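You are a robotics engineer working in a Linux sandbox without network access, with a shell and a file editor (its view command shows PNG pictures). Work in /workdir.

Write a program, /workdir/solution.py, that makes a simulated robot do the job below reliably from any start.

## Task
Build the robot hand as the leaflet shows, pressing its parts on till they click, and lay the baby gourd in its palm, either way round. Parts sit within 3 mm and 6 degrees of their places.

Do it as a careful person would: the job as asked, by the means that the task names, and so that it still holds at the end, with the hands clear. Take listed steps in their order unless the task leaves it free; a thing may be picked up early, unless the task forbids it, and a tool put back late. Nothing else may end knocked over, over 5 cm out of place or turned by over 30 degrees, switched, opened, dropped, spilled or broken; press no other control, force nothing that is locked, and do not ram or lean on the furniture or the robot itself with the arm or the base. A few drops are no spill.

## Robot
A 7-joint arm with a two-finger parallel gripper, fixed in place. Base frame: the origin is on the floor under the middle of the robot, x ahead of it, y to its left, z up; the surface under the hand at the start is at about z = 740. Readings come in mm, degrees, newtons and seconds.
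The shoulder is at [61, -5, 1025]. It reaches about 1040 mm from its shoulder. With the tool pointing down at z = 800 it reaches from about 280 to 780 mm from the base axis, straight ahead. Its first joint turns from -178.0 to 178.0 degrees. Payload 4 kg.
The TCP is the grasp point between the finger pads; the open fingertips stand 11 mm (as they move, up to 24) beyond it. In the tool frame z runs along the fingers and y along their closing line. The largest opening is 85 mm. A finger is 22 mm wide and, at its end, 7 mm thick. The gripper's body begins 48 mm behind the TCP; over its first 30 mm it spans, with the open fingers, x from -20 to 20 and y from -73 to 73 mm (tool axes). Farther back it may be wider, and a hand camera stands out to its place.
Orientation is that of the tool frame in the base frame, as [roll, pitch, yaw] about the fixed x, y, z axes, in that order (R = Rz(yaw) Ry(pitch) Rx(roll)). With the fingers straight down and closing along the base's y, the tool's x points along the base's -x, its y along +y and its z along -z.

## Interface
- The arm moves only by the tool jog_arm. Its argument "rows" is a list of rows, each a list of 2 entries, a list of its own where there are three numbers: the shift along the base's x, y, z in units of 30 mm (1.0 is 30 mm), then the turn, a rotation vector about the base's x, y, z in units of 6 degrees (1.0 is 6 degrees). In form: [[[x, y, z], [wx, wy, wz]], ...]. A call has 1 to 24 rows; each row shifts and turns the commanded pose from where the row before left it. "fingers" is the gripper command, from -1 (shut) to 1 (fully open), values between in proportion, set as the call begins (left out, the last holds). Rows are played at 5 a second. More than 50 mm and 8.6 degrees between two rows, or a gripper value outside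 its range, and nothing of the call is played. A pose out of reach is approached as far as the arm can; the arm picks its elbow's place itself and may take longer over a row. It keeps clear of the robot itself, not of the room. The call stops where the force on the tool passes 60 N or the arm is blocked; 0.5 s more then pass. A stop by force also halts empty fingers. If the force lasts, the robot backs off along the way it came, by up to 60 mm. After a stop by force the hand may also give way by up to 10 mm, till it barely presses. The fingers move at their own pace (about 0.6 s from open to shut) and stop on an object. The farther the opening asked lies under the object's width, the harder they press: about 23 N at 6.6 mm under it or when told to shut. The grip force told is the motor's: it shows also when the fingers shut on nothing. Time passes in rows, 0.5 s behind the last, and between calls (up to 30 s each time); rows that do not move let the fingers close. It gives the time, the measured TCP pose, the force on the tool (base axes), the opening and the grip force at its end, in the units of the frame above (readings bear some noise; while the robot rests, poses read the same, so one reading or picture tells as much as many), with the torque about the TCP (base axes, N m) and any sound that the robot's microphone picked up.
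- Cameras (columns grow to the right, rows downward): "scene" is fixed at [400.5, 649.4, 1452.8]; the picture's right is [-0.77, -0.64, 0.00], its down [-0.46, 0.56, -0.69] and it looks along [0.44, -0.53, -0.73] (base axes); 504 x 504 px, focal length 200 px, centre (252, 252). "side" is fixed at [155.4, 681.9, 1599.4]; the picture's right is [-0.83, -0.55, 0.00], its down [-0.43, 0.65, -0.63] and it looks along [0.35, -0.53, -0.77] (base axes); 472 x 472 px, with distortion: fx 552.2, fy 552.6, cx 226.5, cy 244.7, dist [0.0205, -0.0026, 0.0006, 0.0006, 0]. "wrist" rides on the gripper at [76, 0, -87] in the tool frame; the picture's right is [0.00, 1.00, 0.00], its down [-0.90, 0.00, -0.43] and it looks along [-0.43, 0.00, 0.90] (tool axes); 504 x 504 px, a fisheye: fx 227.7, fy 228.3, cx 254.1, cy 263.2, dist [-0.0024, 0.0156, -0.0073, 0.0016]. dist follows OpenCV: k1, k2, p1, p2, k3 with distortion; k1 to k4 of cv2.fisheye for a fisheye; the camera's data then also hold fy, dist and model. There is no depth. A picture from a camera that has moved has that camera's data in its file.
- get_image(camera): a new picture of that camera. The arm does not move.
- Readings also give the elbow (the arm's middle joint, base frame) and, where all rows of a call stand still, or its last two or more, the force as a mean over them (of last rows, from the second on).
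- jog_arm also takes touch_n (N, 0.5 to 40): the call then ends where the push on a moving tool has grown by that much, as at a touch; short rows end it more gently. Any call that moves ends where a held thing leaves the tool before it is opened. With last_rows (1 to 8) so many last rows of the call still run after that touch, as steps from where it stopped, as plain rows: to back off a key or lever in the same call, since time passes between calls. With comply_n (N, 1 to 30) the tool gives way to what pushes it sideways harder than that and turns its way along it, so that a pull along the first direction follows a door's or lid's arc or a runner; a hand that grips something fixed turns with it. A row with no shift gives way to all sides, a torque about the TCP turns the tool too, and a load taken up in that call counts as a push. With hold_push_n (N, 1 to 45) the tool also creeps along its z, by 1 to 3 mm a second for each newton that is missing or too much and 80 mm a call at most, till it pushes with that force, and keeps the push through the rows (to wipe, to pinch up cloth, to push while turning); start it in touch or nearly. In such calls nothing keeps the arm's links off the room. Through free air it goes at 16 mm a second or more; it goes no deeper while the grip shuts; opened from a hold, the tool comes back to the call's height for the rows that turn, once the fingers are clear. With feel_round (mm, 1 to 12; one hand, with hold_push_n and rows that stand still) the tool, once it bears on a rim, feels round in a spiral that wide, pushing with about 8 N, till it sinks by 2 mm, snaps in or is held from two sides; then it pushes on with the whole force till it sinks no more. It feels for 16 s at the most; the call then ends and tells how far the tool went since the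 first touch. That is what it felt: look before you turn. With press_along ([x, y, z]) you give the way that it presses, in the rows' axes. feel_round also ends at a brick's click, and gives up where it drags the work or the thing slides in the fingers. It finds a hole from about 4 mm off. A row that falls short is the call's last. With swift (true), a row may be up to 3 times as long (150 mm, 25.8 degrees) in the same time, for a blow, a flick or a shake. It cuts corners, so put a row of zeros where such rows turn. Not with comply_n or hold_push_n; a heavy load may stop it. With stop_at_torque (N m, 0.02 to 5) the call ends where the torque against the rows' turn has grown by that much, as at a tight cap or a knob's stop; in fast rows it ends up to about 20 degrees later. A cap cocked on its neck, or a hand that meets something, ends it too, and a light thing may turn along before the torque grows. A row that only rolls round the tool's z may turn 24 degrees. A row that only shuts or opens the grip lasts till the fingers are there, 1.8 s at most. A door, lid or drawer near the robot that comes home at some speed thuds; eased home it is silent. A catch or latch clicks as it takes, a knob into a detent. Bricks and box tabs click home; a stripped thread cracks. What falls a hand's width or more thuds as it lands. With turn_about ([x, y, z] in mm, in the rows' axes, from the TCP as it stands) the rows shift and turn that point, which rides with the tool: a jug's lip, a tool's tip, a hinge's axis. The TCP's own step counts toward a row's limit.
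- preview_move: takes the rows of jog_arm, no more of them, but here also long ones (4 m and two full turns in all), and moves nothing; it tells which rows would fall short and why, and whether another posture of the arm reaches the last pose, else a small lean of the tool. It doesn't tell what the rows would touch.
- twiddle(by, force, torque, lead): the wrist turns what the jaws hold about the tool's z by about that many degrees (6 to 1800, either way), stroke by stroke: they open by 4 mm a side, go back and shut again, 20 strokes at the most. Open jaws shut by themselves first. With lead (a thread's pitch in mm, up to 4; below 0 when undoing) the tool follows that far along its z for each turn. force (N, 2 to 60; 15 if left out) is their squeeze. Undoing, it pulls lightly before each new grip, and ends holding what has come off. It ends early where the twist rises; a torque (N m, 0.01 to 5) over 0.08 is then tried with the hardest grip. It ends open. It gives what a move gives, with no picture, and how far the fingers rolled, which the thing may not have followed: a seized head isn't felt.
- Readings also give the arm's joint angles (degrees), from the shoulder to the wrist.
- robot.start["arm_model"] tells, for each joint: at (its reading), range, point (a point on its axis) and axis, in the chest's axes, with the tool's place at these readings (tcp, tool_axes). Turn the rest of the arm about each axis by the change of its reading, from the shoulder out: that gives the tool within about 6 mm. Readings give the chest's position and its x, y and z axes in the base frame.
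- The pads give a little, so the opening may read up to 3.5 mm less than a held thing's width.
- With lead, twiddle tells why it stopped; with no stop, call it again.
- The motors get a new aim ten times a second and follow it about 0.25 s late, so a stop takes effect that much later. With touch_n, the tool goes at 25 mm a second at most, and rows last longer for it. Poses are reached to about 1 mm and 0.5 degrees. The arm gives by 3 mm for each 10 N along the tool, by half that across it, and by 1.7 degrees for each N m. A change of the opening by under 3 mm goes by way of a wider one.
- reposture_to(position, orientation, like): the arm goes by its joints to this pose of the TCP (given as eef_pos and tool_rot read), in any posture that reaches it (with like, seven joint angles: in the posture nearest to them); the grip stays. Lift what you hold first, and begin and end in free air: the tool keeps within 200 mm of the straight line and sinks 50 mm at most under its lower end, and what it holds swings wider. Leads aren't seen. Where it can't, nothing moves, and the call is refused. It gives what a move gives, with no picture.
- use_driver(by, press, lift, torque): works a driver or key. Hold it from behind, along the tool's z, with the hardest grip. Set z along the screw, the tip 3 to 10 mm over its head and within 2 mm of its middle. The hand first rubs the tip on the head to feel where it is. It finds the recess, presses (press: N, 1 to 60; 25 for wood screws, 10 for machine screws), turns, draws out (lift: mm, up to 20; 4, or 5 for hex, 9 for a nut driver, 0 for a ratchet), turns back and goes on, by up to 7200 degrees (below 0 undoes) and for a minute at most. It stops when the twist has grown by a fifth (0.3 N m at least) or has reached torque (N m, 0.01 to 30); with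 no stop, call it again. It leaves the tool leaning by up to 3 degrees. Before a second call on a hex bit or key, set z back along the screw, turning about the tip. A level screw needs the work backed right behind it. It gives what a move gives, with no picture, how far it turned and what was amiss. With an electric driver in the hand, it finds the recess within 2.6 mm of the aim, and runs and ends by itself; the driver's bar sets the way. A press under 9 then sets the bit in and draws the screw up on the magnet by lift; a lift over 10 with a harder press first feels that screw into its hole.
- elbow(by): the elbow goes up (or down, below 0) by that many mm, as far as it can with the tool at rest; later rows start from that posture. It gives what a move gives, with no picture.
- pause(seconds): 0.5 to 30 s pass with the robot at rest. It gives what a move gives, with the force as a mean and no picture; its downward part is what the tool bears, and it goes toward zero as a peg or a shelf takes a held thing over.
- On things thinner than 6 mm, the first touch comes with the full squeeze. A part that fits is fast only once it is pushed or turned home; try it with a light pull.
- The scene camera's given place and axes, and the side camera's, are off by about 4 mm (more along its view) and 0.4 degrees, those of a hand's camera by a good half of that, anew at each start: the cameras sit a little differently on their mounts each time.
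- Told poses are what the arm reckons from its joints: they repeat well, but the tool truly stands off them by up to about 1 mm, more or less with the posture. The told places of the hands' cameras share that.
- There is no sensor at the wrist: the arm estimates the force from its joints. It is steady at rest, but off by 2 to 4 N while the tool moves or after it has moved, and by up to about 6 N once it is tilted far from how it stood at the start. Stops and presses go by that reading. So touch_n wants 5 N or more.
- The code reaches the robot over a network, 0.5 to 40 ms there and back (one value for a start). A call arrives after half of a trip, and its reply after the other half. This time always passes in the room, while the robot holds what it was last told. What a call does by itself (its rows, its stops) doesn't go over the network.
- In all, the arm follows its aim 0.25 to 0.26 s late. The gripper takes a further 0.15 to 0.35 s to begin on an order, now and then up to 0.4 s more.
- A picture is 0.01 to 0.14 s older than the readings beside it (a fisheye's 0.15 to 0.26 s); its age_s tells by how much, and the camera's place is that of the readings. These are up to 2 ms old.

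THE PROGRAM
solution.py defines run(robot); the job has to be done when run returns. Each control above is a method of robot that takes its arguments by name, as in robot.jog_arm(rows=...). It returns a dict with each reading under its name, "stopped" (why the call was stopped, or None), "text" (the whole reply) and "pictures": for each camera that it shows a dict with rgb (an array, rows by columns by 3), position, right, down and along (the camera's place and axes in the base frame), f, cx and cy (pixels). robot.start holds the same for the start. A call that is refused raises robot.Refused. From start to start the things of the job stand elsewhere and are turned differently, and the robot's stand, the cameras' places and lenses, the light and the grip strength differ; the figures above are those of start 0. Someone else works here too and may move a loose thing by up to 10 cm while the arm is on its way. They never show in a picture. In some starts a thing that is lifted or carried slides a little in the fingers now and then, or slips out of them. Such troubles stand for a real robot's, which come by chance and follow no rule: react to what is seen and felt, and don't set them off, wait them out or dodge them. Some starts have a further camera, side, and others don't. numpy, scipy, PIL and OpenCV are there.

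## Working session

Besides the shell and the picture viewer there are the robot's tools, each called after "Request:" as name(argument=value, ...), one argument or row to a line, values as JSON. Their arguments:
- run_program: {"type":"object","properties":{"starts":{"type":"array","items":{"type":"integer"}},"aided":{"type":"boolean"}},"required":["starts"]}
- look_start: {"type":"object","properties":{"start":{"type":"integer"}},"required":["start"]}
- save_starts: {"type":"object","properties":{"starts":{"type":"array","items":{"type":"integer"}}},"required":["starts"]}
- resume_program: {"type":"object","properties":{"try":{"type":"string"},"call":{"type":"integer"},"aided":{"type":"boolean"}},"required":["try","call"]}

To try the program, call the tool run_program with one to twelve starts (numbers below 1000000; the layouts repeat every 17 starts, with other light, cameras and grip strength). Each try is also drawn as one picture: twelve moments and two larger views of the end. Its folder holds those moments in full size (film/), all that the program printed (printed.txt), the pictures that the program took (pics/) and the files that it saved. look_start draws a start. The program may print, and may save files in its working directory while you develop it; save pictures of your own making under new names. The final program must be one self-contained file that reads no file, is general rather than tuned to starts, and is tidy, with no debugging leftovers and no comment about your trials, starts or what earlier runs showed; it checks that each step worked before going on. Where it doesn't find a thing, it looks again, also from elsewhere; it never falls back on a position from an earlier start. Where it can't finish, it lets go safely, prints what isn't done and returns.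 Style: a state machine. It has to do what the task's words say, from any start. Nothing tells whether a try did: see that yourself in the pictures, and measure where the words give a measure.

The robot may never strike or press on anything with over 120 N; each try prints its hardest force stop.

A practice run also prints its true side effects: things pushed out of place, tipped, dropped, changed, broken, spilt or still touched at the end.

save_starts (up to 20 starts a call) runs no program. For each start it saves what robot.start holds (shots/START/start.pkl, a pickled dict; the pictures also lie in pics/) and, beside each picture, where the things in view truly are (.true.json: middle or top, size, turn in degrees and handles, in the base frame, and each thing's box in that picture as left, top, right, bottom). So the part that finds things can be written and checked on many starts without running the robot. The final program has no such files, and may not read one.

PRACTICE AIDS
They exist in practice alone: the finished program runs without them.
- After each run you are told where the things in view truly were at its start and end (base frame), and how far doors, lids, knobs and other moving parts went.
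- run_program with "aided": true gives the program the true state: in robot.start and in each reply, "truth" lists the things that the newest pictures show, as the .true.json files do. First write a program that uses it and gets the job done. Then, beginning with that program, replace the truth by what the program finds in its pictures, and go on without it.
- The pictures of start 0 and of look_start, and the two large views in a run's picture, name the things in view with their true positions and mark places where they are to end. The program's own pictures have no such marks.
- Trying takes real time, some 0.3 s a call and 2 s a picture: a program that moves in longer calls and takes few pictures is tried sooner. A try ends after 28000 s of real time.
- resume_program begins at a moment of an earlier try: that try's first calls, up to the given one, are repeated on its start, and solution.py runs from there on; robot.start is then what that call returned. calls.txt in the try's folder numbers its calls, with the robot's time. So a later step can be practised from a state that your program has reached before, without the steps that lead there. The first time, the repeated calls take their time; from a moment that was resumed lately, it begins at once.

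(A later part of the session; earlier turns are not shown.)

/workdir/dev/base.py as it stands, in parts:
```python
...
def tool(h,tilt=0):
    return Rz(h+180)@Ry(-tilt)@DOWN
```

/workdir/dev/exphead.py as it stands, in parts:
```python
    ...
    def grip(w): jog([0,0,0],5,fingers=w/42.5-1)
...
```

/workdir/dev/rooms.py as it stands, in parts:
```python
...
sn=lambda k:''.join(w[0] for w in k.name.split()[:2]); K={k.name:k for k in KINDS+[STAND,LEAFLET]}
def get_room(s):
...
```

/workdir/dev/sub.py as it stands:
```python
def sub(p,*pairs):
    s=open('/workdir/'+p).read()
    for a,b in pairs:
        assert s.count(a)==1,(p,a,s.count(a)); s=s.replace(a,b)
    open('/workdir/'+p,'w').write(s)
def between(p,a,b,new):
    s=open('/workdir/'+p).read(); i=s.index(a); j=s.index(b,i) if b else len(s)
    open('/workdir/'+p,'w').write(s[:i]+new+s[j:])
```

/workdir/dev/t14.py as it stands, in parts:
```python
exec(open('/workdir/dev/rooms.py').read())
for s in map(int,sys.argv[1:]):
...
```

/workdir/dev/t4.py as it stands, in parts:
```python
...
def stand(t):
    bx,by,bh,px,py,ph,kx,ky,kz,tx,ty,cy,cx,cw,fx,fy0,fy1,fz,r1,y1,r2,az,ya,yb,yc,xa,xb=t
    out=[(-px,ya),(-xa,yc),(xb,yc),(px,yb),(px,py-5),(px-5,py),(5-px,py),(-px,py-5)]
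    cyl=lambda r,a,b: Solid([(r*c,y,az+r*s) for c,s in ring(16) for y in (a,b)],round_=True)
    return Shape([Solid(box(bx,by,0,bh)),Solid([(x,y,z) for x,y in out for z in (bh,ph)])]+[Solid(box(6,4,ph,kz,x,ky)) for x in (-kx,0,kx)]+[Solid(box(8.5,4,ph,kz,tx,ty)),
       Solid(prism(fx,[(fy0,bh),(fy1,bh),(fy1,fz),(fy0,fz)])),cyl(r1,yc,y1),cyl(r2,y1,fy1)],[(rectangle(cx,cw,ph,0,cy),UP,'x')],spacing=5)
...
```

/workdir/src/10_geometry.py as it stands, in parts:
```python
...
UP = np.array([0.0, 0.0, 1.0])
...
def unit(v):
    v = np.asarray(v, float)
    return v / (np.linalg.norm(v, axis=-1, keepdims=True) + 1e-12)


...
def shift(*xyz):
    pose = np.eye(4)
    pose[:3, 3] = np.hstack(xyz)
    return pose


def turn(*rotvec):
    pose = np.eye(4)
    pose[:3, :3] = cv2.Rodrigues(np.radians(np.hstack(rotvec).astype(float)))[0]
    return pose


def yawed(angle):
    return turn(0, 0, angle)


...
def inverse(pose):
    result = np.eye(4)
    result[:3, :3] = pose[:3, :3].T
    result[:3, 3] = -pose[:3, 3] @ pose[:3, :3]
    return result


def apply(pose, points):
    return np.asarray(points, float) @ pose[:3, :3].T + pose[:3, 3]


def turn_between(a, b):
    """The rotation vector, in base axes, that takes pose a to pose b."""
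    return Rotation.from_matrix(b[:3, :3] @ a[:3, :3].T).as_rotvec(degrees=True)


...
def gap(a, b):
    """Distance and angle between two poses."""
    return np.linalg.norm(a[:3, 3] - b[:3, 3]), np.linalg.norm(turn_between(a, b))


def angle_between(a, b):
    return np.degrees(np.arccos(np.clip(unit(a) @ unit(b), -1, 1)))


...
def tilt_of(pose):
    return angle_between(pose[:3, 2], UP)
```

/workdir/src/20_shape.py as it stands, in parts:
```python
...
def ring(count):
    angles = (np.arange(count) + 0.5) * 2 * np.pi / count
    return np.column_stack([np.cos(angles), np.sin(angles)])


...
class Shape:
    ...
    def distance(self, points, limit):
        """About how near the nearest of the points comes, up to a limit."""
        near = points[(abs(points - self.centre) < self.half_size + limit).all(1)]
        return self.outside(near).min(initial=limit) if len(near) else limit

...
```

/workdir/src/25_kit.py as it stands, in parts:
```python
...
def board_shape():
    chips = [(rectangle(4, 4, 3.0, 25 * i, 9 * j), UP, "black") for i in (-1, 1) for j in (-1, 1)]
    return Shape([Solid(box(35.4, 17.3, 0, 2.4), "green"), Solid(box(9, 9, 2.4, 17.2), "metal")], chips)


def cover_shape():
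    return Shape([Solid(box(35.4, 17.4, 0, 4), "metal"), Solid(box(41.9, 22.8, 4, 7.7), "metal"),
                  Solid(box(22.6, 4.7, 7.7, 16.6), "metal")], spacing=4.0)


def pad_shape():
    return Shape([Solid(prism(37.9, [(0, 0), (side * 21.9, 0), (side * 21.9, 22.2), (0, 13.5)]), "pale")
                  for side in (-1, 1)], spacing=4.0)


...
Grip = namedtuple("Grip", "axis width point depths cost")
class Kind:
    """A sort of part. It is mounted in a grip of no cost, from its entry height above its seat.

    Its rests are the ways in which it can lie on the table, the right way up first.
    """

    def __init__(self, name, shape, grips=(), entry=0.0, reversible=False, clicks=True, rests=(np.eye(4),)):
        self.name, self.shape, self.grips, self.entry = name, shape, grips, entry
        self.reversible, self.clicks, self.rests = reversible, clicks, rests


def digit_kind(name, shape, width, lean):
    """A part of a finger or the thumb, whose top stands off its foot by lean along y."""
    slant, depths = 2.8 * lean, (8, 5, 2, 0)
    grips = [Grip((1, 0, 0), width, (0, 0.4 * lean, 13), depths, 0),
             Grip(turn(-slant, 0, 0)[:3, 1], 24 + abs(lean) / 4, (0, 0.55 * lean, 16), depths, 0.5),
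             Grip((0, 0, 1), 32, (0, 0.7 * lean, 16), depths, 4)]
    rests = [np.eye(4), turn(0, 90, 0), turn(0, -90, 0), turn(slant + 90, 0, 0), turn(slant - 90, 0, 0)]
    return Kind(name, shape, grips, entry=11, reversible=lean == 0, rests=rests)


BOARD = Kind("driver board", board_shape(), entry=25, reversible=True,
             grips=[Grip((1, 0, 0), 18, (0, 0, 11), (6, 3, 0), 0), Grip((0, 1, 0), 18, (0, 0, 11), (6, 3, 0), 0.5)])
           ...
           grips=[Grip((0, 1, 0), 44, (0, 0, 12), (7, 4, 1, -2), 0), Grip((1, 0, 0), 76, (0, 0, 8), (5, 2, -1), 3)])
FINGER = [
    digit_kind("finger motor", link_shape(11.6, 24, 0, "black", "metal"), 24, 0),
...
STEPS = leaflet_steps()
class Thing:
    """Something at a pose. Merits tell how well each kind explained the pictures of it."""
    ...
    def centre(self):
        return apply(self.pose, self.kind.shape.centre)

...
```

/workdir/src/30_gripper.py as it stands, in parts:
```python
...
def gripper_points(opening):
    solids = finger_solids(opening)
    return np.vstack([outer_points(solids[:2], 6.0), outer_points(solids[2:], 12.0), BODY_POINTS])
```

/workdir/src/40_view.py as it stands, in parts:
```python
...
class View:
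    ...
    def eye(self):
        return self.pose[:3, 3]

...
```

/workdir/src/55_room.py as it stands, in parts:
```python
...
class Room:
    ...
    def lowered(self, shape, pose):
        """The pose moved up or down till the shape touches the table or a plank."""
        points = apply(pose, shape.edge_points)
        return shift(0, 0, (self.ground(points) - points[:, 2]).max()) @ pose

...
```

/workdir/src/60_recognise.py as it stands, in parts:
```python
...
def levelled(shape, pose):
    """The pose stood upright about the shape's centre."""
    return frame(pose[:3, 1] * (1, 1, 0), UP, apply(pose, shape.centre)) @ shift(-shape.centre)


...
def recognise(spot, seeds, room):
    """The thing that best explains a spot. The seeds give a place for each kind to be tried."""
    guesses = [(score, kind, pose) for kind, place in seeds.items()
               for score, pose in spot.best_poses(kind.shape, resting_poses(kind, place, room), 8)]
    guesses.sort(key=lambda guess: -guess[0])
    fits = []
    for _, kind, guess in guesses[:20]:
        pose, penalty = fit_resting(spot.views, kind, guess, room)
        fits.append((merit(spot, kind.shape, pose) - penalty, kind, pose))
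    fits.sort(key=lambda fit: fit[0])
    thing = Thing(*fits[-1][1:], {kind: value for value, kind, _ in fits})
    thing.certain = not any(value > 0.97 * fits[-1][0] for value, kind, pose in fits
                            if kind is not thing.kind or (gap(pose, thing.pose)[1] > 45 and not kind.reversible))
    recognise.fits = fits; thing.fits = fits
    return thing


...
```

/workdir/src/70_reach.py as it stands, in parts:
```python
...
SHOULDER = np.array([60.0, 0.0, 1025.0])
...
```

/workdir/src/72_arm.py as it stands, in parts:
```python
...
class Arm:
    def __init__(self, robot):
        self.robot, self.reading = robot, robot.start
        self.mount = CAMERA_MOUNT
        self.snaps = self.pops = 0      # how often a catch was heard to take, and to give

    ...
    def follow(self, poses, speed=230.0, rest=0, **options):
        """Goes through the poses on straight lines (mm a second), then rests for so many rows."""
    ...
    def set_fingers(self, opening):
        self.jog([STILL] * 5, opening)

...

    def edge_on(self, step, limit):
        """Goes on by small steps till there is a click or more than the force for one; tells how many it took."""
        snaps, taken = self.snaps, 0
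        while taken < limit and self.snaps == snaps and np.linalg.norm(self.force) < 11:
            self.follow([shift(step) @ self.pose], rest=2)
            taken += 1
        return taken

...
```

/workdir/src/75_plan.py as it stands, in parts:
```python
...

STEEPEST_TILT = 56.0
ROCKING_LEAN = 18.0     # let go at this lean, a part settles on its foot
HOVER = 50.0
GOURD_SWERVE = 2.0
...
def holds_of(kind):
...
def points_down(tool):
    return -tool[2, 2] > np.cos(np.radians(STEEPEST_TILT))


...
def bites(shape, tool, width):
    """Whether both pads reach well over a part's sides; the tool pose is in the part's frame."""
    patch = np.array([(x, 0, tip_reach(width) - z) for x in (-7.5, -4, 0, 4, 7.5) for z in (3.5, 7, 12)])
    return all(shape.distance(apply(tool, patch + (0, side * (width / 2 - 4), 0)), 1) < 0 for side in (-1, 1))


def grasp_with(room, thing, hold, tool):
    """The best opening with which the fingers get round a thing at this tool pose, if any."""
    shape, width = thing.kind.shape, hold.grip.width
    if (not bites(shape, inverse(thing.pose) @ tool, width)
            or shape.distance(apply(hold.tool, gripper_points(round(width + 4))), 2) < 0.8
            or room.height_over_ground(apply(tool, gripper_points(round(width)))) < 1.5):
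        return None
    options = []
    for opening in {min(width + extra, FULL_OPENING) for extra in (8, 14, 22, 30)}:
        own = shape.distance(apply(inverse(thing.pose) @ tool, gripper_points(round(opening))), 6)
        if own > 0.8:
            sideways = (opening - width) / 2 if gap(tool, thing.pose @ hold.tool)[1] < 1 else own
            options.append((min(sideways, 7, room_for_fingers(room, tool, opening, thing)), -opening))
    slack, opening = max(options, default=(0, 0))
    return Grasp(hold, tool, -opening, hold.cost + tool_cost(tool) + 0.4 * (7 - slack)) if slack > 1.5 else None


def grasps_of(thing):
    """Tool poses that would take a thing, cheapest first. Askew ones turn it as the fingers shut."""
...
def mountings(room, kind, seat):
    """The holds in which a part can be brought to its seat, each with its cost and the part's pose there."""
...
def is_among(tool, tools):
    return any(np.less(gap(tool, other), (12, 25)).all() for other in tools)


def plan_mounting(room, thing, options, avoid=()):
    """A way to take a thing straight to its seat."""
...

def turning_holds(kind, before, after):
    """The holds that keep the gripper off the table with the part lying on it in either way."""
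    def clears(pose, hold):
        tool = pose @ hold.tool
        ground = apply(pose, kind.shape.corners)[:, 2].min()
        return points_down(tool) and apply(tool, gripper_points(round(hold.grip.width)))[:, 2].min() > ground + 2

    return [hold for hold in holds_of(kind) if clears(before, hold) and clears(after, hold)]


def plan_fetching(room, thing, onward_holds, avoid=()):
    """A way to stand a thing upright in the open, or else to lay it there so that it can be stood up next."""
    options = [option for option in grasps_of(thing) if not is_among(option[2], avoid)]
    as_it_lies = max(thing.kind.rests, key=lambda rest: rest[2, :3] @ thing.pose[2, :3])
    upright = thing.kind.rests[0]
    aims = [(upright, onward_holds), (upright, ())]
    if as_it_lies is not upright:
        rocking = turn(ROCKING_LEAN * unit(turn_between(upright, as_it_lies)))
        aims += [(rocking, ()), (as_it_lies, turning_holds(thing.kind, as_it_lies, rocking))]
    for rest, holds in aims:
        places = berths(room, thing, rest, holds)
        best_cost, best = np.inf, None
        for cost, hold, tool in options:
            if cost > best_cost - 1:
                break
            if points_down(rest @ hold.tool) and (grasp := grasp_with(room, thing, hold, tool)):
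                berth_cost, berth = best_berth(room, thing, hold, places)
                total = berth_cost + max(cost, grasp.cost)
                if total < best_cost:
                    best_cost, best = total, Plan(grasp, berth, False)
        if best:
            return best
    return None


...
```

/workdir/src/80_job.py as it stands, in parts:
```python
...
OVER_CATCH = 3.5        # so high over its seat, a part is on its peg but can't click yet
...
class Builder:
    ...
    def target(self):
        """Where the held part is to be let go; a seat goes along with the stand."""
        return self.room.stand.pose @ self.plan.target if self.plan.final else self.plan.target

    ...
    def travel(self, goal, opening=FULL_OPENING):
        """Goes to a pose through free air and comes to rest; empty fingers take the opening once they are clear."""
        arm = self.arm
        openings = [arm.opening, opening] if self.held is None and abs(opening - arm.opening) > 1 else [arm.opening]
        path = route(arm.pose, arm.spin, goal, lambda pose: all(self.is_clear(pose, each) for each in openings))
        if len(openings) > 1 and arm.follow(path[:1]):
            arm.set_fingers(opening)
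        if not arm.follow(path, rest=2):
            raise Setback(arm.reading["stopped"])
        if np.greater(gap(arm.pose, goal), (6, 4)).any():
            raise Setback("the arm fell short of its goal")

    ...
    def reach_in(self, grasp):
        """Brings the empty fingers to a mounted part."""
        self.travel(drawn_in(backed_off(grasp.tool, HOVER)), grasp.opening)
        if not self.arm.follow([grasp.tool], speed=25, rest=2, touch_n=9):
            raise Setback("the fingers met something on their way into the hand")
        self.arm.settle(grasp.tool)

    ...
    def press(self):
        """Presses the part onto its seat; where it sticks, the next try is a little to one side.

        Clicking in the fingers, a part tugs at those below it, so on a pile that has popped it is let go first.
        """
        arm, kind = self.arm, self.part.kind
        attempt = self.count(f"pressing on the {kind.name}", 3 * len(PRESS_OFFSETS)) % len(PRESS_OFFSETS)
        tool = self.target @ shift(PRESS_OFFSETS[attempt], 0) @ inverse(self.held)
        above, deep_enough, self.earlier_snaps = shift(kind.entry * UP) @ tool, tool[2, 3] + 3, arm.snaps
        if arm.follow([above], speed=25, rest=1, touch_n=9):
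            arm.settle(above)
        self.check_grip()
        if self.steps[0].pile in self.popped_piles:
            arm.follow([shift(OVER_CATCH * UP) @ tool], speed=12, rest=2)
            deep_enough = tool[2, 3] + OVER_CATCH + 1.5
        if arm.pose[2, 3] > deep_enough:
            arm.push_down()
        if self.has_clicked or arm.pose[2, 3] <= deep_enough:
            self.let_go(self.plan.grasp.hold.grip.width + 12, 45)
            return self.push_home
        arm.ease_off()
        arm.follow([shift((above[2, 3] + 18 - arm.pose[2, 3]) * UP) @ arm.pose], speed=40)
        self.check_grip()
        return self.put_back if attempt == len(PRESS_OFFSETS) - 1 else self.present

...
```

```bash
cd /workdir && for r in 18 22; do awk '/^press \[2 left/{f=1} /^choose \[1/{f=0} /^press \[1 left/{f=1} /^finish/{f=0} f' runs/030_start$r/log.txt | sed 's/ J \[[^]]*\]//' | cut -c1-200; echo; done
```

```text
press [2 left] t=366.2 real=367 cpu=35
      #236 5 {'touch_n': 9} 367.9 [565.9, 3.0, 879.0] [180.0, 0.1, 0.4] F [1.1, 0.5, 2.0] w 30.0
      #237 3  369.0 [566.4, 3.5, 880.5] [-180.0, -0.3, 0.8] F [1.4, -1.7, 0.4] w 30.0
      #238 6  370.7 [566.2, 3.7, 875.5] [179.9, -0.3, 0.8] F [1.3, 0.0, 2.2] w 30.0
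      #239 3 {'hold_push_n': 14} 372.4 [565.6, 3.4, 870.0] [-179.9, 0.0, 0.8] F [-0.2, 0.9, 1.1] w 30.0 the tool went since the first touch: [-0.3, -0.2, -0.8] heard: snap stopped in row 3: it sank an
      #240 5 {'fingers': -0.01} 374.3 [565.6, 3.4, 870.1] [-179.9, 0.0, 0.8] F [1.0, 1.0, 0.6] w 42.0
      #241 6  376.0 [565.5, 3.6, 915.1] [-179.9, -0.1, 0.8] F [1.2, -0.8, -0.3] w 42.0
push_home [2 left] t=376.0 real=373 cpu=35
press [1 left] t=402.4 real=391 cpu=36
      #260 5 {'touch_n': 9} 404.1 [570.9, 3.6, 903.3] [-180.0, -0.2, 0.7] F [1.3, 0.4, -0.3] w 30.0
      #261 6  405.8 [572.3, 3.3, 899.0] [-180.0, -0.3, 0.7] F [-0.4, 0.4, 6.8] w 30.0
      #262 3 {'hold_push_n': 14} 408.3 [571.3, 3.2, 892.9] [-180.0, -0.1, 0.7] F [0.9, -0.3, 1.1] w 30.0 the tool went since the first touch: [-0.7, 0.0, -5.9] heard: snap, pop stopped in row 3: it sa
      #263 5 {'fingers': -0.01} 410.0 [571.3, 3.3, 892.9] [-180.0, -0.1, 0.7] F [0.2, 0.0, 1.1] w 42.0
      #264 6  411.7 [571.4, 3.4, 937.7] [-180.0, -0.1, 0.7] F [1.0, -0.7, -1.0] w 42.0
push_home [1 left] t=411.7 real=397 cpu=36
choose [0 left] t=411.7 real=397 cpu=36
firm_up [0 left] t=411.7 real=397 cpu=36
      #265 1  412.7 [571.3, 3.4, 947.9] [-180.0, -0.2, 0.7] F [1.7, -0.7, -1.2] w 42.0
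      #266 5 {'fingers': 0.22} 414.6 [571.3, 3.4, 947.9] [-180.0, -0.2, 0.7] F [1.4, 0.2, -0.6] w 52.0
      #267 9  416.9 [593.0, 3.8, 892.7] [-179.9, 29.9, 1.0] F [0.0, 0.5, -0.3] w 52.0
      #268 13 {'touch_n': 9} 420.1 [593.0, 4.0, 842.2] [-179.9, 29.9, 0.5] F [0.2, 1.4, 0.7] w 52.0
      #269 5 {'fingers': -1.0} 422.0 [593.1, 3.8, 842.5] [-179.9, 29.9, 0.5] F [0.5, 0.0, 1.2] w 30.0
      #270 3  423.1 [593.1, 3.8, 842.4] [-179.9, 30.0, 0.5] F [-0.5, 0.1, 4.8] w 30.0
      #271 3  424.2 [593.2, 3.8, 842.4] [-179.9, 30.0, 0.5] F [-0.7, -0.1, 6.2] w 30.0
      #272 3  425.3 [593.2, 3.8, 842.4] [-179.9, 30.1, 0.5] F [-1.2, 0.1, 7.5] w 30.0
      #273 3  426.5 [593.3, 3.8, 842.4] [-179.9, 30.1, 0.5] F [-1.5, -0.3, 9.0] w 30.0
      #274 2  427.4 [593.2, 3.8, 842.4] [-179.9, 30.0, 0.5] F [-0.3, -0.6, 4.2] w 30.0
      #275 5 {'fingers': 0.22} 429.3 [593.0, 4.0, 840.8] [-179.9, 30.0, 0.5] F [0.7, 0.0, -0.1] w 52.0
      #276 7  431.2 [593.1, 3.4, 890.8] [-179.9, 30.0, 0.5] F [2.1, -0.2, -1.4] w 52.0
      #277 1  432.2 [593.3, 3.9, 930.4] [-179.9, 29.9, 0.5] F [0.4, 0.2, -2.1] w 52.0
      #278 5 {'fingers': 0.11} 433.9 [592.8, 3.5, 930.7] [-179.9, 29.9, 0.5] F [1.6, 0.2, -0.7] w 47.6
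      #279 18  438.1 [582.8, -26.9, 912.9] [162.4, 36.9, -99.9] F [0.9, -0.1, 0.8] w 47.6
      #280 13 {'touch_n': 9} 441.2 [569.7, -27.1, 864.5] [162.4, 36.9, -99.9] F [1.9, -1.5, 0.8] w 47.6
      #281 5 {'fingers': -1.0} 443.1 [568.9, -26.6, 865.0] [162.2, 36.6, -100.3] F [1.7, -1.2, 0.3] w 23.6 heard: snap
      #282 3  444.2 [569.0, -26.8, 864.9] [162.1, 36.8, -100.2] F [1.9, -1.8, 4.0] w 23.6
      #283 3  445.3 [569.0, -26.9, 864.9] [162.2, 36.9, -100.2] F [1.5, -1.7, 5.9] w 23.6
      #284 3  446.5 [569.0, -26.9, 864.9] [162.1, 36.9, -100.2] F [1.6, -1.4, 7.6] w 23.6
      #285 3  447.6 [569.0, -27.0, 864.8] [162.1, 37.0, -100.2] F [1.0, -1.6, 9.1] w 23.6
      #286 2  448.5 [569.0, -26.9, 864.9] [162.1, 36.8, -100.2] F [2.1, -1.8, 4.6] w 23.6
      #287 5 {'fingers': 0.11} 450.9 [568.9, -26.9, 864.9] [162.1, 36.9, -100.2] F [2.8, -1.6, 0.3] w 47.2
      #288 7  452.8 [581.9, -26.5, 912.4] [162.1, 36.9, -100.2] F [1.6, -1.3, -1.0] w 47.2
      #289 1  453.6 [582.6, -27.3, 942.6] [162.6, 36.5, -100.1] F [0.8, -1.0, -1.6] w 47.2
      #290 5 {'fingers': -1.0} 456.0 [581.9, -26.3, 941.8] [162.6, 36.6, -100.0] F [1.0, 0.4, -1.1] w 0.0
      #291 24  461.3 [570.6, 36.3, 932.3] [172.9, 19.3, 62.0] F [1.7, 0.4, -1.2] w 0.0
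      #292 8  463.4 [567.3, 47.2, 877.0] [179.6, 30.1, 90.5] F [2.6, 0.3, -0.2] w 0.0
      #293 13 {'touch_n': 9} 466.5 [567.5, 49.0, 826.4] [-179.9, 29.8, 90.7] F [0.9, -1.2, 0.8] w 0.0
      #294 3  467.7 [567.8, 47.4, 826.5] [-180.0, 29.8, 90.7] F [0.6, -0.2, 0.9] w 0.0
      #295 3  468.8 [567.6, 41.3, 827.1] [-179.9, 30.5, 90.7] F [2.2, 0.0, -1.2] w 0.0
      #296 3  469.9 [567.6, 41.4, 827.0] [-179.9, 30.5, 90.7] F [2.9, -0.2, -1.1] w 0.0
      #297 3  471.0 [567.8, 39.9, 826.1] [180.0, 30.5, 90.8] F [3.6, 0.8, 0.2] w 0.0
      #298 3  472.1 [567.8, 39.7, 825.7] [-180.0, 30.4, 90.8] F [3.0, 2.6, 1.3] w 0.0
      #299 3  473.3 [567.9, 39.7, 825.6] [180.0, 30.5, 90.8] F [2.5, 2.5, 1.9] w 0.0
      #300 3  474.4 [567.8, 39.8, 825.3] [-180.0, 30.4, 90.8] F [2.3, 4.0, 1.5] w 0.0
      #301 3  475.5 [567.9, 39.7, 824.9] [-180.0, 30.3, 90.9] F [1.6, 5.8, 3.3] w 0.0 heard: snap
      #302 11  478.2 [567.5, 49.8, 872.9] [180.0, 30.5, 90.7] F [0.2, -0.8, -1.1] w 0.0
choose [0 left] t=478.2 real=431 cpu=36

press [2 left] t=251.3 real=252 cpu=27
      #153 5 {'touch_n': 9} 253.0 [445.9, 252.8, 880.0] [-179.8, 0.1, 43.7] F [0.1, 0.3, 0.6] w 30.0
      #154 6  254.7 [445.8, 252.3, 873.0] [179.8, 0.4, 43.2] F [-0.4, 0.5, -0.9] w 30.0
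      #155 5 {'fingers': -0.01} 256.6 [445.8, 252.3, 873.1] [179.8, 0.4, 43.2] F [-0.2, 1.0, 0.0] w 42.4
      #156 6  258.3 [445.1, 252.1, 918.4] [179.8, 0.3, 43.2] F [-0.5, 1.2, -0.2] w 42.4
push_home [2 left] t=258.3 real=256 cpu=27
      #157 5 {'fingers': -1.0} 260.2 [445.1, 252.1, 918.3] [179.8, 0.4, 43.2] F [0.1, 1.0, -0.1] w 0.0
      #158 3  261.3 [448.0, 255.1, 898.9] [179.8, 0.4, 43.2] F [0.3, 0.4, 1.2] w 0.0
      #159 3  262.4 [447.9, 254.9, 898.3] [179.8, 0.4, 43.2] F [0.5, 0.4, -0.3] w 0.0
      #160 3  263.6 [448.0, 255.2, 897.0] [179.8, 0.3, 43.2] F [1.9, 0.1, 3.9] w 0.0
      #161 3  264.7 [448.1, 254.7, 896.3] [179.8, 0.3, 43.2] F [0.8, 0.9, 4.1] w 0.0 heard: snap
      #162 3  265.8 [448.3, 254.3, 920.5] [179.8, 0.4, 43.2] F [0.4, 0.8, 0.2] w 0.0
press [1 left] t=298.6 real=289 cpu=28
      #182 5 {'touch_n': 9} 300.3 [448.6, 255.3, 902.5] [179.9, -0.1, 43.5] F [0.3, 0.7, -0.3] w 30.0
      #183 5  301.9 [448.6, 255.5, 895.9] [179.9, -0.1, 43.5] F [0.7, 1.2, 0.2] w 30.0
      #184 5 {'fingers': -0.01} 303.8 [448.6, 255.5, 895.9] [179.9, -0.1, 44.0] F [1.3, 0.8, 0.6] w 42.4
      #185 6  305.5 [448.7, 254.9, 941.2] [179.9, -0.1, 44.0] F [1.0, 1.2, -1.0] w 42.4
push_home [1 left] t=305.5 real=293 cpu=28
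      #186 5 {'fingers': -1.0} 307.6 [448.7, 254.9, 941.2] [179.9, -0.1, 44.0] F [0.5, 1.4, -0.7] w 0.0
      #187 3  308.7 [450.5, 258.5, 924.0] [179.9, -0.1, 44.0] F [-0.5, 1.8, 0.0] w 0.0
      #188 3  309.8 [452.4, 257.6, 924.4] [179.9, -0.1, 44.0] F [0.2, 2.1, 0.8] w 0.0
      #189 3  310.9 [451.4, 258.5, 924.3] [179.9, -0.1, 44.0] F [0.1, 0.8, 0.6] w 0.0
      #190 3  312.0 [451.3, 258.5, 923.4] [179.9, -0.1, 44.0] F [0.1, 1.8, -0.5] w 0.0
      #191 3  313.1 [451.2, 258.5, 922.4] [179.9, -0.1, 44.0] F [1.5, 0.9, 0.2] w 0.0
      #192 3  314.3 [451.4, 258.8, 921.2] [179.9, -0.1, 44.0] F [1.4, 1.7, 2.0] w 0.0
      #193 3  315.4 [451.5, 258.9, 920.4] [179.9, -0.1, 44.0] F [0.5, 1.4, 3.5] w 0.0 heard: snap
      #194 3  316.5 [450.5, 257.9, 944.3] [179.9, -0.1, 44.0] F [0.1, 1.8, -2.1] w 0.0
choose [0 left] t=316.5 real=299 cpu=28
firm_up [0 left] t=316.5 real=299 cpu=28
      #195 18  320.7 [478.2, 222.4, 877.0] [179.8, 30.0, -46.4] F [1.4, 2.1, 1.4] w 0.0
      #196 13 {'touch_n': 9} 323.8 [476.8, 221.2, 826.0] [-179.8, 30.4, -46.8] F [1.7, 1.7, 1.1] w 0.0
      #197 3  324.9 [477.8, 221.3, 827.3] [179.9, 30.0, -46.4] F [1.5, 1.8, 2.1] w 0.0
      #198 3  326.1 [473.3, 226.3, 826.4] [179.9, 30.0, -46.4] F [2.7, 1.7, 1.6] w 0.0
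      #199 3  327.2 [473.4, 227.4, 825.1] [179.9, 30.0, -46.4] F [2.8, 0.4, 1.1] w 0.0
      #200 3  328.3 [472.4, 228.0, 825.3] [179.9, 29.9, -46.4] F [2.9, -0.5, 0.2] w 0.0
      #201 3  329.4 [472.3, 228.1, 825.0] [179.9, 29.9, -46.5] F [3.4, -1.9, 1.6] w 0.0
      #202 3  330.5 [472.3, 228.2, 825.0] [179.9, 29.9, -46.5] F [2.3, -2.9, 2.5] w 0.0
      #203 3  331.6 [472.1, 228.4, 824.7] [-179.9, 29.6, -46.0] F [4.8, -1.2, 2.8] w 0.0
      #204 3  332.7 [472.1, 228.4, 824.4] [-179.8, 29.5, -46.1] F [6.3, -1.7, 3.7] w 0.0 heard: snap
      #205 11  335.4 [479.3, 220.7, 872.4] [-180.0, 29.8, -46.0] F [2.1, 1.4, 0.8] w 0.0
choose [0 left] t=335.4 real=309 cpu=28
```

```bash
cd /workdir && cat > /tmp/e2.py <<'EOF'
import sys; sys.path.insert(0,'/workdir/dev')
from sub import *
sub('src/80_job.py',
('''        arm = self.arm
        self.reach_in(grasp)
        arm.set_fingers(0)
        taken = arm.edge_on(-1.3 * UP, 4)
''','''        arm, self.earlier_snaps = self.arm, self.arm.snaps
        self.reach_in(grasp)
        arm.set_fingers(0)
        taken = 0 if self.has_clicked else arm.edge_on(-1.3 * UP, 4)
'''),
('''            deep_enough = tool[2, 3] + OVER_CATCH + 1.5
''','''            deep_enough = tool[2, 3] + OVER_CATCH + 1.5
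            if arm.pose[2, 3] > deep_enough:
                arm.wiggle(2.0)
'''))
sub('src/72_arm.py',
('''    def edge_on(''','''    def wiggle(self, radius):
        """Goes once round a small level circle."""
        pose = self.pose
        self.follow([*(shift(radius * point, 0) @ pose for point in ring(8)), pose], rest=2)

    def edge_on('''))
sub('src/25_kit.py',
('''    Its rests are the ways in which it can lie on the table, the right way up first.
''','''    Its rests are the ways in which it can lie on the table, the right way up first. Let go at
    one of its rocking leans, which are about x and about y, it falls the right way up.
'''),
('''    def __init__(self, name, shape, grips=(), entry=0.0, reversible=False, clicks=True, rests=(np.eye(4),)):
''','''    def __init__(self, name, shape, grips=(), entry=0.0, reversible=False, clicks=True,
                 rests=(np.eye(4),), rocking=(18, 18)):
'''),
('''        self.reversible, self.clicks, self.rests = reversible, clicks, rests
''','''        self.reversible, self.clicks, self.rests, self.rocking = reversible, clicks, rests, rocking


def rolled(*angles):
    return [turn(angle, 0, 0) for angle in angles]
'''),
('''turn(slant + 90, 0, 0), turn(slant - 90, 0, 0)]''','''*rolled(slant + 90, slant - 90)]'''))
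between('src/25_kit.py','BOARD = Kind','FINGER = [','''BOARD = Kind("driver board", board_shape(), entry=25, reversible=True, rests=rolled(0, 119, -119, 180), rocking=(60, 76),
             grips=[Grip((1, 0, 0), 18, (0, 0, 11), (6, 3, 0), 0), Grip((0, 1, 0), 18, (0, 0, 11), (6, 3, 0), 0.5),
                    Grip((0, 1, 0), 35, (0, 0, 1), (7, 4, 1), 5), Grip((1, 0, 0), 71, (0, 0, 1), (7, 4, 1), 6)])
COVER = Kind("palm cover", cover_shape(), entry=7, reversible=True, rests=rolled(0, 154, -154, 180), rocking=(55, 76),
             grips=[Grip((0, 1, 0), 12, (0, 0, 13), (3, 1.5, 0, -1.5, -3), 0),
                    Grip((0, 1, 0), 46, (0, 0, 6), (3, 0, -2), 2), Grip((0, 1, 0), 46, (0, 0, 2), (4, 1), 3),
                    *(Grip((1, 0, 0), 46, (0, y, 13), (1, 0, -1, -2, -3), 1) for y in (-4, 4))])
PAD = Kind("palm pad", pad_shape(), entry=13, reversible=True, clicks=False, rests=rolled(0, 90, -90, 180),
           rocking=(50, 70),
           grips=[Grip((0, 1, 0), 44, (0, 0, 12), (7, 4, 1, -2), 0), Grip((1, 0, 0), 76, (0, 0, 8), (5, 2, -1), 3),
                  Grip((0, 1, 0), 44, (0, 0, 6), (7, 4), 2)])
''')
sub('src/75_plan.py',
('''ROCKING_LEAN = 18.0     # let go at this lean, a part settles on its foot
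''',''),
('''        rocking = turn(ROCKING_LEAN * unit(turn_between(upright, as_it_lies)))
''','''        leans = [turn(side * lean, 0) for lean in np.diag(thing.kind.rocking) for side in (1, -1)]
        rocking = max(leans, key=lambda lean: lean[2, :3] @ as_it_lies[2, :3])
'''))
sub('src/60_recognise.py',
('''    thing.certain = not any(value > 0.97 * fits[-1][0] for value, kind, pose in fits
                            if kind is not thing.kind or (gap(pose, thing.pose)[1] > 45 and not kind.reversible))
''','''    alike = [thing.pose @ yawed(yaw) for yaw in (0, 180 * thing.kind.reversible)]
    thing.certain = not any(value > 0.97 * fits[-1][0] for value, kind, pose in fits
                            if kind is not thing.kind or min(gap(pose, other)[1] for other in alike) > 45)
'''))
EOF
python3 /tmp/e2.py; cat dev/rec.py; cat dev/t14.py; cat src/10_geometry.py | sed -n 1,75p
```

```text
exec(open('/workdir/dev/lib.py').read())
import os
sn=lambda k:''.join(w[0] for w in k.name.split()[:2]); K={k.name:k for k in KINDS+[STAND,LEAFLET]}
def recs(run,states=None,ns=None):
    f=open(sorted(glob.glob(f'/workdir/runs/*{run}/rec.pkl'))[-1],'rb')
    while True:
        try: r=pickle.load(f)
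        except Exception: return
        if states and r['state'] not in states.split(): continue
        if ns is not None and r['n'] not in ns: continue
        r['picture']['rgb']=cv2.imdecode(r['picture']['rgb'],1)
        r['view']=View(r['picture'],r['tool'],r['opening'],r['mount'])
        th=lambda t:t and Thing(K[t[0]],t[1],{K[k]:v for k,v in t[2].items()})
        room=Room(); room.stand=th(r['stand']); room.leaflet=th(r['leaflet']); room.loose=[th(t) for t in r['loose']]; room.mounted=[th(t) for t in r['mounted']]
        room.table=None if r['table'] is None else Outline(r['table']); room.planks=[Outline(p) for p in r['planks']]
        r['room']=room; r['part']=th(r['part'])
        yield r
exec(open('/workdir/dev/rooms.py').read())
for s in map(int,sys.argv[1:]):
    room=get_room(s); out=[]; tm=0; T=room.stand.pose
    for step in STEPS:
        kind,seat=step.kind,step.seat
        c=[t for t in room.loose if t.kind is kind]; seat=T@seat
        if c:
            p=min(c,key=lambda t:(not t.upright,np.linalg.norm(t.centre-seat[:3,3]))); txt=''
            for k in range(5):
                t0=time.time()
                o=mountings(room,kind,seat); plan=(p.upright and plan_mounting(room,p,o)) or plan_fetching(room,p,[h for _,h,_ in o]); tm=max(tm,time.time()-t0)
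                r=np.hypot(*(p.centre-SHOULDER)[:2])
                if not plan or not o: txt+=f' NONE r{r:.0f} t{tilt_of(p.pose):.0f} o{len(o)}'; break
                g=plan.grasp
                if plan.final:
                    if kind is GOURD: txt+=f' x{g.hold.grip.point[0]} {angle_between(g.tool[:3,2],-UP):.0f}/{angle_between((T@plan.target@g.hold.tool)[:3,2],-UP):.0f} roll{tilt_of(plan.target):.0f}'
                    break
                txt+=f' [r{r:.0f} t{tilt_of(p.pose):.0f}>{tilt_of(plan.target):.0f} ax{np.argmax(np.abs(g.hold.grip.axis))} hc{g.hold.cost:.1f} {angle_between(g.tool[:3,2],-UP):.0f}/{angle_between((plan.target@g.hold.tool)[:3,2],-UP):.0f} sk{gap(g.tool,p.pose@g.hold.tool)[1]:.0f}]'.replace(' sk0','').replace(' hc0.0','')
                p.pose=plan.target
            if txt and (kind is GOURD or 'NONE' in txt or os.environ.get('ALL')): out.append(sn(kind)+txt)
            room.loose.remove(p)
        room.mounted.append(Thing(kind,seat,step=step))
    print(s,round(tm,1),' | '.join(out))
import contextlib
import copy
import itertools
import re
from collections import Counter, namedtuple
from functools import lru_cache

import cv2
import numpy as np
from scipy import ndimage
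from scipy.spatial import ConvexHull
from scipy.spatial.transform import Rotation

TABLE_Z = 740.0
PLANK_Z = TABLE_Z + 9.0
UP = np.array([0.0, 0.0, 1.0])


# ---------------------------------------------------------------------------
# Poses (4 x 4 matrices; mm and degrees)
# ---------------------------------------------------------------------------

def unit(v):
    v = np.asarray(v, float)
    return v / (np.linalg.norm(v, axis=-1, keepdims=True) + 1e-12)


def wrap(angle):
    return (angle + 180.0) % 360.0 - 180.0


def shift(*xyz):
    pose = np.eye(4)
    pose[:3, 3] = np.hstack(xyz)
    return pose


def turn(*rotvec):
    pose = np.eye(4)
    pose[:3, :3] = cv2.Rodrigues(np.radians(np.hstack(rotvec).astype(float)))[0]
    return pose


def yawed(angle):
    return turn(0, 0, angle)


def frame(y_axis, z_axis, origin=(0, 0, 0)):
    """The pose with this y axis, and its z axis as near to the given one as can be."""
    y = unit(y_axis)
    x = unit(np.cross(y, z_axis))
    pose = shift(origin)
    pose[:3, :3] = np.column_stack([x, y, np.cross(x, y)])
    return pose


def inverse(pose):
    result = np.eye(4)
    result[:3, :3] = pose[:3, :3].T
    result[:3, 3] = -pose[:3, 3] @ pose[:3, :3]
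    return result


def apply(pose, points):
    return np.asarray(points, float) @ pose[:3, :3].T + pose[:3, 3]


def turn_between(a, b):
    """The rotation vector, in base axes, that takes pose a to pose b."""
    return Rotation.from_matrix(b[:3, :3] @ a[:3, :3].T).as_rotvec(degrees=True)


def nudged(pose, step, pivot):
    """The pose turned by step[3:] about a point, then shifted by step[:3]."""
    return shift(pivot + step[:3]) @ turn(step[3:]) @ shift(-pivot) @ pose
```

```bash
cd /workdir && sed -i 's/rocking=(55, 76)/rocking=(30, 76)/' src/25_kit.py && cat > dev/t16.py <<'EOF'
exec(open('/workdir/dev/rooms.py').read())
rng=np.random.default_rng(int(sys.argv[1]))
for s in map(int,sys.argv[1:]):
    room=get_room(s); T=room.stand.pose
    for step in STEPS[:3]:
        kind=step.kind; seat=T@step.seat
        p=[t for t in room.loose if t.kind is kind][0]; c0=p.centre.copy(); out=[]
        for rest in kind.rests[1:]:
            p.pose=room.lowered(kind.shape,shift(c0)@yawed(rng.uniform(0,360))@rest@shift(-kind.shape.centre)); txt=''
            for k in range(5):
                t0=time.time(); o=mountings(room,kind,seat); plan=(p.upright and plan_mounting(room,p,o)) or plan_fetching(room,p,[h for _,h,_ in o])
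                r=np.hypot(*(p.centre-SHOULDER)[:2])
                if not plan: txt+=f' NONE r{r:.0f} t{tilt_of(p.pose):.0f}'; break
                g=plan.grasp
                if plan.final: break
                txt+=f' [r{r:.0f} t{tilt_of(p.pose):.0f}>{tilt_of(plan.target):.0f} w{g.hold.grip.width} {angle_between(g.tool[:3,2],-UP):.0f}/{angle_between((plan.target@g.hold.tool)[:3,2],-UP):.0f} sk{gap(g.tool,p.pose@g.hold.tool)[1]:.0f} {time.time()-t0:.0f}s]'.replace(' sk0','')
                p.pose=plan.target
                if tilt_of(p.pose)<80: p.pose=room.lowered(kind.shape,levelled(kind.shape,p.pose))
            out.append(txt)
        print(s,sn(kind),' |'.join(out)); room.loose.remove(p); room.mounted.append(Thing(kind,seat,step=step))
EOF
export OMP_NUM_THREADS=1 OPENBLAS_NUM_THREADS=1; (python3 dev/t16.py 3 8 > /tmp/a.txt 2>&1 &  python3 dev/t16.py 5 13 > /tmp/b.txt 2>&1; wait); cat /tmp/a.txt /tmp/b.txt
```

```text
3 db  [r251 t119>60 w71 19/40 0s] | [r251 t119>119 w71 11/11 1s] [r500 t119>60 w71 29/30 0s] | [r251 t180>76 w35 50/54 sk14 0s]
3 pc  NONE r572 t154 | NONE r572 t154 | [r572 t180>180 w46 0/0 1s] [r566 t180>76 w46 50/54 1s]
3 pp  [r477 t90>0 w76 50/40 0s] | [r477 t90>50 w76 10/30 0s] | [r477 t180>180 w44 0/0 0s] [r556 t180>180 w44 0/0 0s] [r556 t180>180 w44 0/0 0s] [r556 t180>180 w44 0/0 0s] [r556 t180>180 w44 0/0 0s]
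8 db  [r658 t119>60 w71 9/50 0s] | [r658 t119>60 w71 19/40 0s] | [r658 t180>180 w18 0/0 0s] [r556 t180>76 w35 50/54 0s]
8 pc  NONE r784 t154 | NONE r784 t154 | [r784 t180>76 w46 50/54 sk14 1s]
8 pp  [r648 t90>50 w76 10/30 0s] | [r648 t90>0 w76 50/40 0s] | [r648 t180>180 w44 0/0 0s] [r556 t180>180 w44 0/0 0s] [r556 t180>180 w44 0/0 0s] [r556 t180>180 w44 0/0 0s] [r556 t180>180 w44 0/0 0s]
5 db  [r481 t119>60 w71 19/40 1s] | [r481 t119>60 w71 19/40 0s] | [r481 t180>76 w35 50/54 1s]
5 pc  NONE r756 t154 | NONE r756 t154 | [r756 t180>180 w46 20/20 1s] [r589 t180>76 w46 50/54 1s]
5 pp  [r686 t90>50 w76 0/40 0s] | [r686 t90>0 w76 50/40 0s] | [r686 t180>180 w44 0/0 0s] [r589 t180>180 w44 0/0 0s] [r589 t180>180 w44 0/0 0s] [r589 t180>180 w44 0/0 0s] [r589 t180>180 w44 0/0 0s]
13 db  [r688 t119>119 w71 1/1 1s] [r638 t119>60 w71 9/50 0s] | [r688 t119>60 w71 9/50 0s] | [r688 t180>180 w18 0/0 sk14 1s] [r638 t180>76 w35 50/54 0s]
13 pc  NONE r633 t154 | NONE r633 t154 | [r633 t180>76 w46 50/54 sk14 1s]
13 pp  [r570 t90>50 w76 20/20 0s] | [r570 t90>50 w76 20/20 0s] | [r570 t180>180 w44 0/0 0s] [r573 t180>180 w44 0/0 0s] [r573 t180>180 w44 0/0 0s] [r573 t180>180 w44 0/0 0s] [r573 t180>180 w44 0/0 0s]
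```

```bash
cd /workdir && cat > /tmp/e3.py <<'EOF'
import sys; sys.path.insert(0,'/workdir/dev')
from sub import *
sub('src/25_kit.py',
('''Grip((0, 1, 0), 46, (0, 0, 2), (4, 1), 3),
''','''Grip((0, 1, 0), 46, (0, 0, 2), (4, 1), 3),
                    Grip((1, 0, 0), 71, (0, 0, 1), (2.8,), 6),
'''))
sub('src/75_plan.py',('STEEPEST_TILT = 56.0','STEEPEST_TILT = 61.0'))
between('src/75_plan.py','def turning_holds','    for rest, holds in aims:','''def rocking_pose(kind, rest):
    """The nearest pose to a rest from which a part falls the right way up."""
    leans = [turn(side * lean, 0) for lean in np.diag(kind.rocking) for side in (1, -1)]
    return max(leans, key=lambda lean: lean[2, :3] @ rest[2, :3])


def turning_holds(kind, rest):
    """The holds that keep the gripper off the table with the part at that rest and in its rocking pose."""
    def clears(pose, hold):
        tool = pose @ hold.tool
        ground = apply(pose, kind.shape.corners)[:, 2].min()
        return points_down(tool) and apply(tool, gripper_points(round(hold.grip.width)))[:, 2].min() > ground + 2

    return [hold for hold in holds_of(kind) if clears(rest, hold) and clears(rocking_pose(kind, rest), hold)
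            and bites(kind.shape, hold.tool, hold.grip.width) and fits_round(kind.shape, hold)]


def plan_fetching(room, thing, onward_holds, avoid=()):
    """A way to stand a thing upright in the open, or else to lay it there so that it can be stood up next."""
    kind, upright = thing.kind, thing.kind.rests[0]
    options = [option for option in grasps_of(thing) if not is_among(option[2], avoid)]
    rests = sorted(kind.rests, key=lambda rest: -rest[2, :3] @ thing.pose[2, :3])
    aims = [(upright, onward_holds), (upright, ())]
    if rests[0] is not upright:
        aims += [(rocking_pose(kind, rests[0]), ())]
        aims += [(rest, holds) for rest in rests[:2] if (holds := turning_holds(kind, rest))]
''')
sub('src/75_plan.py',
('''def grasp_with(''','''def fits_round(shape, hold):
    return shape.distance(apply(hold.tool, gripper_points(round(hold.grip.width + 4))), 2) >= 0.8


def grasp_with('''),
('''    if (not bites(shape, inverse(thing.pose) @ tool, width)
            or shape.distance(apply(hold.tool, gripper_points(round(width + 4))), 2) < 0.8
''','''    if (not bites(shape, inverse(thing.pose) @ tool, width) or not fits_round(shape, hold)
'''))
EOF
python3 /tmp/e3.py; export OMP_NUM_THREADS=1 OPENBLAS_NUM_THREADS=1; (python3 dev/t16.py 3 8 > /tmp/a.txt 2>&1 &  python3 dev/t16.py 5 13 > /tmp/b.txt 2>&1; wait); cat /tmp/a.txt /tmp/b.txt; cat src/30_gripper.py
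```

```text
3 db  [r251 t119>60 w71 19/40 1s] | [r251 t119>60 w71 1/60 0s] | [r251 t180>76 w35 50/54 sk14 1s]
3 pc  [r572 t154>180 w71 26/0 1s] [r566 t180>76 w46 50/54 1s] | [r572 t154>180 w71 26/0 1s] [r566 t180>76 w46 50/54 1s] | [r572 t180>180 w46 0/0 1s] [r566 t180>76 w46 50/54 1s]
3 pp  [r477 t90>0 w76 50/40 1s] | [r477 t90>50 w76 10/30 0s] | [r477 t180>70 w44 60/50 sk14 1s]
8 db  [r658 t119>60 w71 9/50 0s] | [r658 t119>60 w71 19/40 1s] | [r658 t180>180 w18 0/0 1s] [r556 t180>76 w35 50/54 0s]
8 pc  NONE r784 t154 | [r784 t154>180 w71 26/0 1s] [r569 t180>76 w46 50/54 1s] | [r784 t180>76 w46 50/54 sk14 1s]
8 pp  [r648 t90>50 w76 10/30 0s] | [r648 t90>0 w76 50/40 0s] | [r648 t180>70 w44 60/50 sk14 1s]
5 db  [r481 t119>60 w71 19/40 1s] | [r481 t119>60 w71 19/40 0s] | [r481 t180>76 w35 50/54 1s]
5 pc  [r756 t154>180 w71 26/0 1s] [r589 t180>76 w46 50/54 1s] | NONE r756 t154 | [r756 t180>180 w46 20/20 1s] [r589 t180>76 w46 50/54 1s]
5 pp  [r686 t90>50 w76 0/40 0s] | [r686 t90>0 w76 50/40 1s] | [r686 t180>180 w44 0/0 1s] [r589 t180>70 w44 60/50 0s]
13 db  [r688 t119>60 w71 1/60 0s] | [r688 t119>60 w71 9/50 0s] | [r688 t180>180 w18 0/0 sk14 1s] [r638 t180>76 w35 50/54 1s]
13 pc  NONE r633 t154 | NONE r633 t154 | [r633 t180>76 w46 50/54 sk14 1s]
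13 pp  [r570 t90>50 w76 20/20 1s] | [r570 t90>50 w76 20/20 1s] | [r570 t180>70 w44 50/60 0s]
# ---------------------------------------------------------------------------
# The gripper, in the tool frame
# ---------------------------------------------------------------------------

FULL_OPENING, PAD_HALF_WIDTH = 85.0, 11.0
CAMERA_MOUNT = frame([-0.9027, 0, -0.4302], [-0.4302, 0, 0.9027], [75.7, 0, -86.5])


def barrel(radius, low, high):
    return [(*(radius * p), z) for p in ring(12) for z in (low, high)]


PALM_SOLID = Solid(rectangle(22, 30, -62) + barrel(40, -80, -145))
WRIST_SOLIDS = [
    Solid(barrel(49, -140, -360)),
    Solid(box(20, 17, -76, -130, x=82) + box(10, 17, -115, -145, x=40)),
    Solid(box(24, 50, -132, -205, x=58)),
    Solid(box(14, 20, -100, -150, x=-48)),
]


def tip_reach(opening):
    """How far beyond the TCP the fingertips stand; they swing on links."""
    return np.sqrt(57.15 ** 2 - (opening / 2 - 6.5) ** 2) - 33.4


@lru_cache(maxsize=None)
def finger_solids(opening):
    h, t = opening / 2, tip_reach(opening)
    profiles = [
        (PAD_HALF_WIDTH, [(h, t), (h + 7, t), (h + 8, t - 38), (h, t - 38)]),
        (14.0, [(h + 3, t - 34), (h + 14, t - 34), (h + 31, t - 47), (h + 31, t - 58), (h, t - 50)]),
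        (19.5, [(h + 1, t - 40), (h + 13, t - 44), (22, -80), (4, -70)]),
        (14.0, [(h + 19, t - 50), (h + 31, t - 52), (72, -84), (66, -95), (46, -90)]),
    ]
    return [Solid(prism(half_x, [(side * y, z) for y, z in profile]))
            for half_x, profile in profiles for side in (-1, 1)]


def outer_points(solids, spacing):
    return np.vstack([points for solid in solids for points in (
        solid.corners, *(along_edge(a, b, spacing)[0] for a, b, _, _ in solid.edges()),
        *(over_face(corners, normal, spacing)[0] for corners, normal in solid.faces()))])


BODY_POINTS = outer_points([PALM_SOLID, *WRIST_SOLIDS], 22.0)


@lru_cache(maxsize=None)
def gripper_points(opening):
    solids = finger_solids(opening)
    return np.vstack([outer_points(solids[:2], 6.0), outer_points(solids[2:], 12.0), BODY_POINTS])
```

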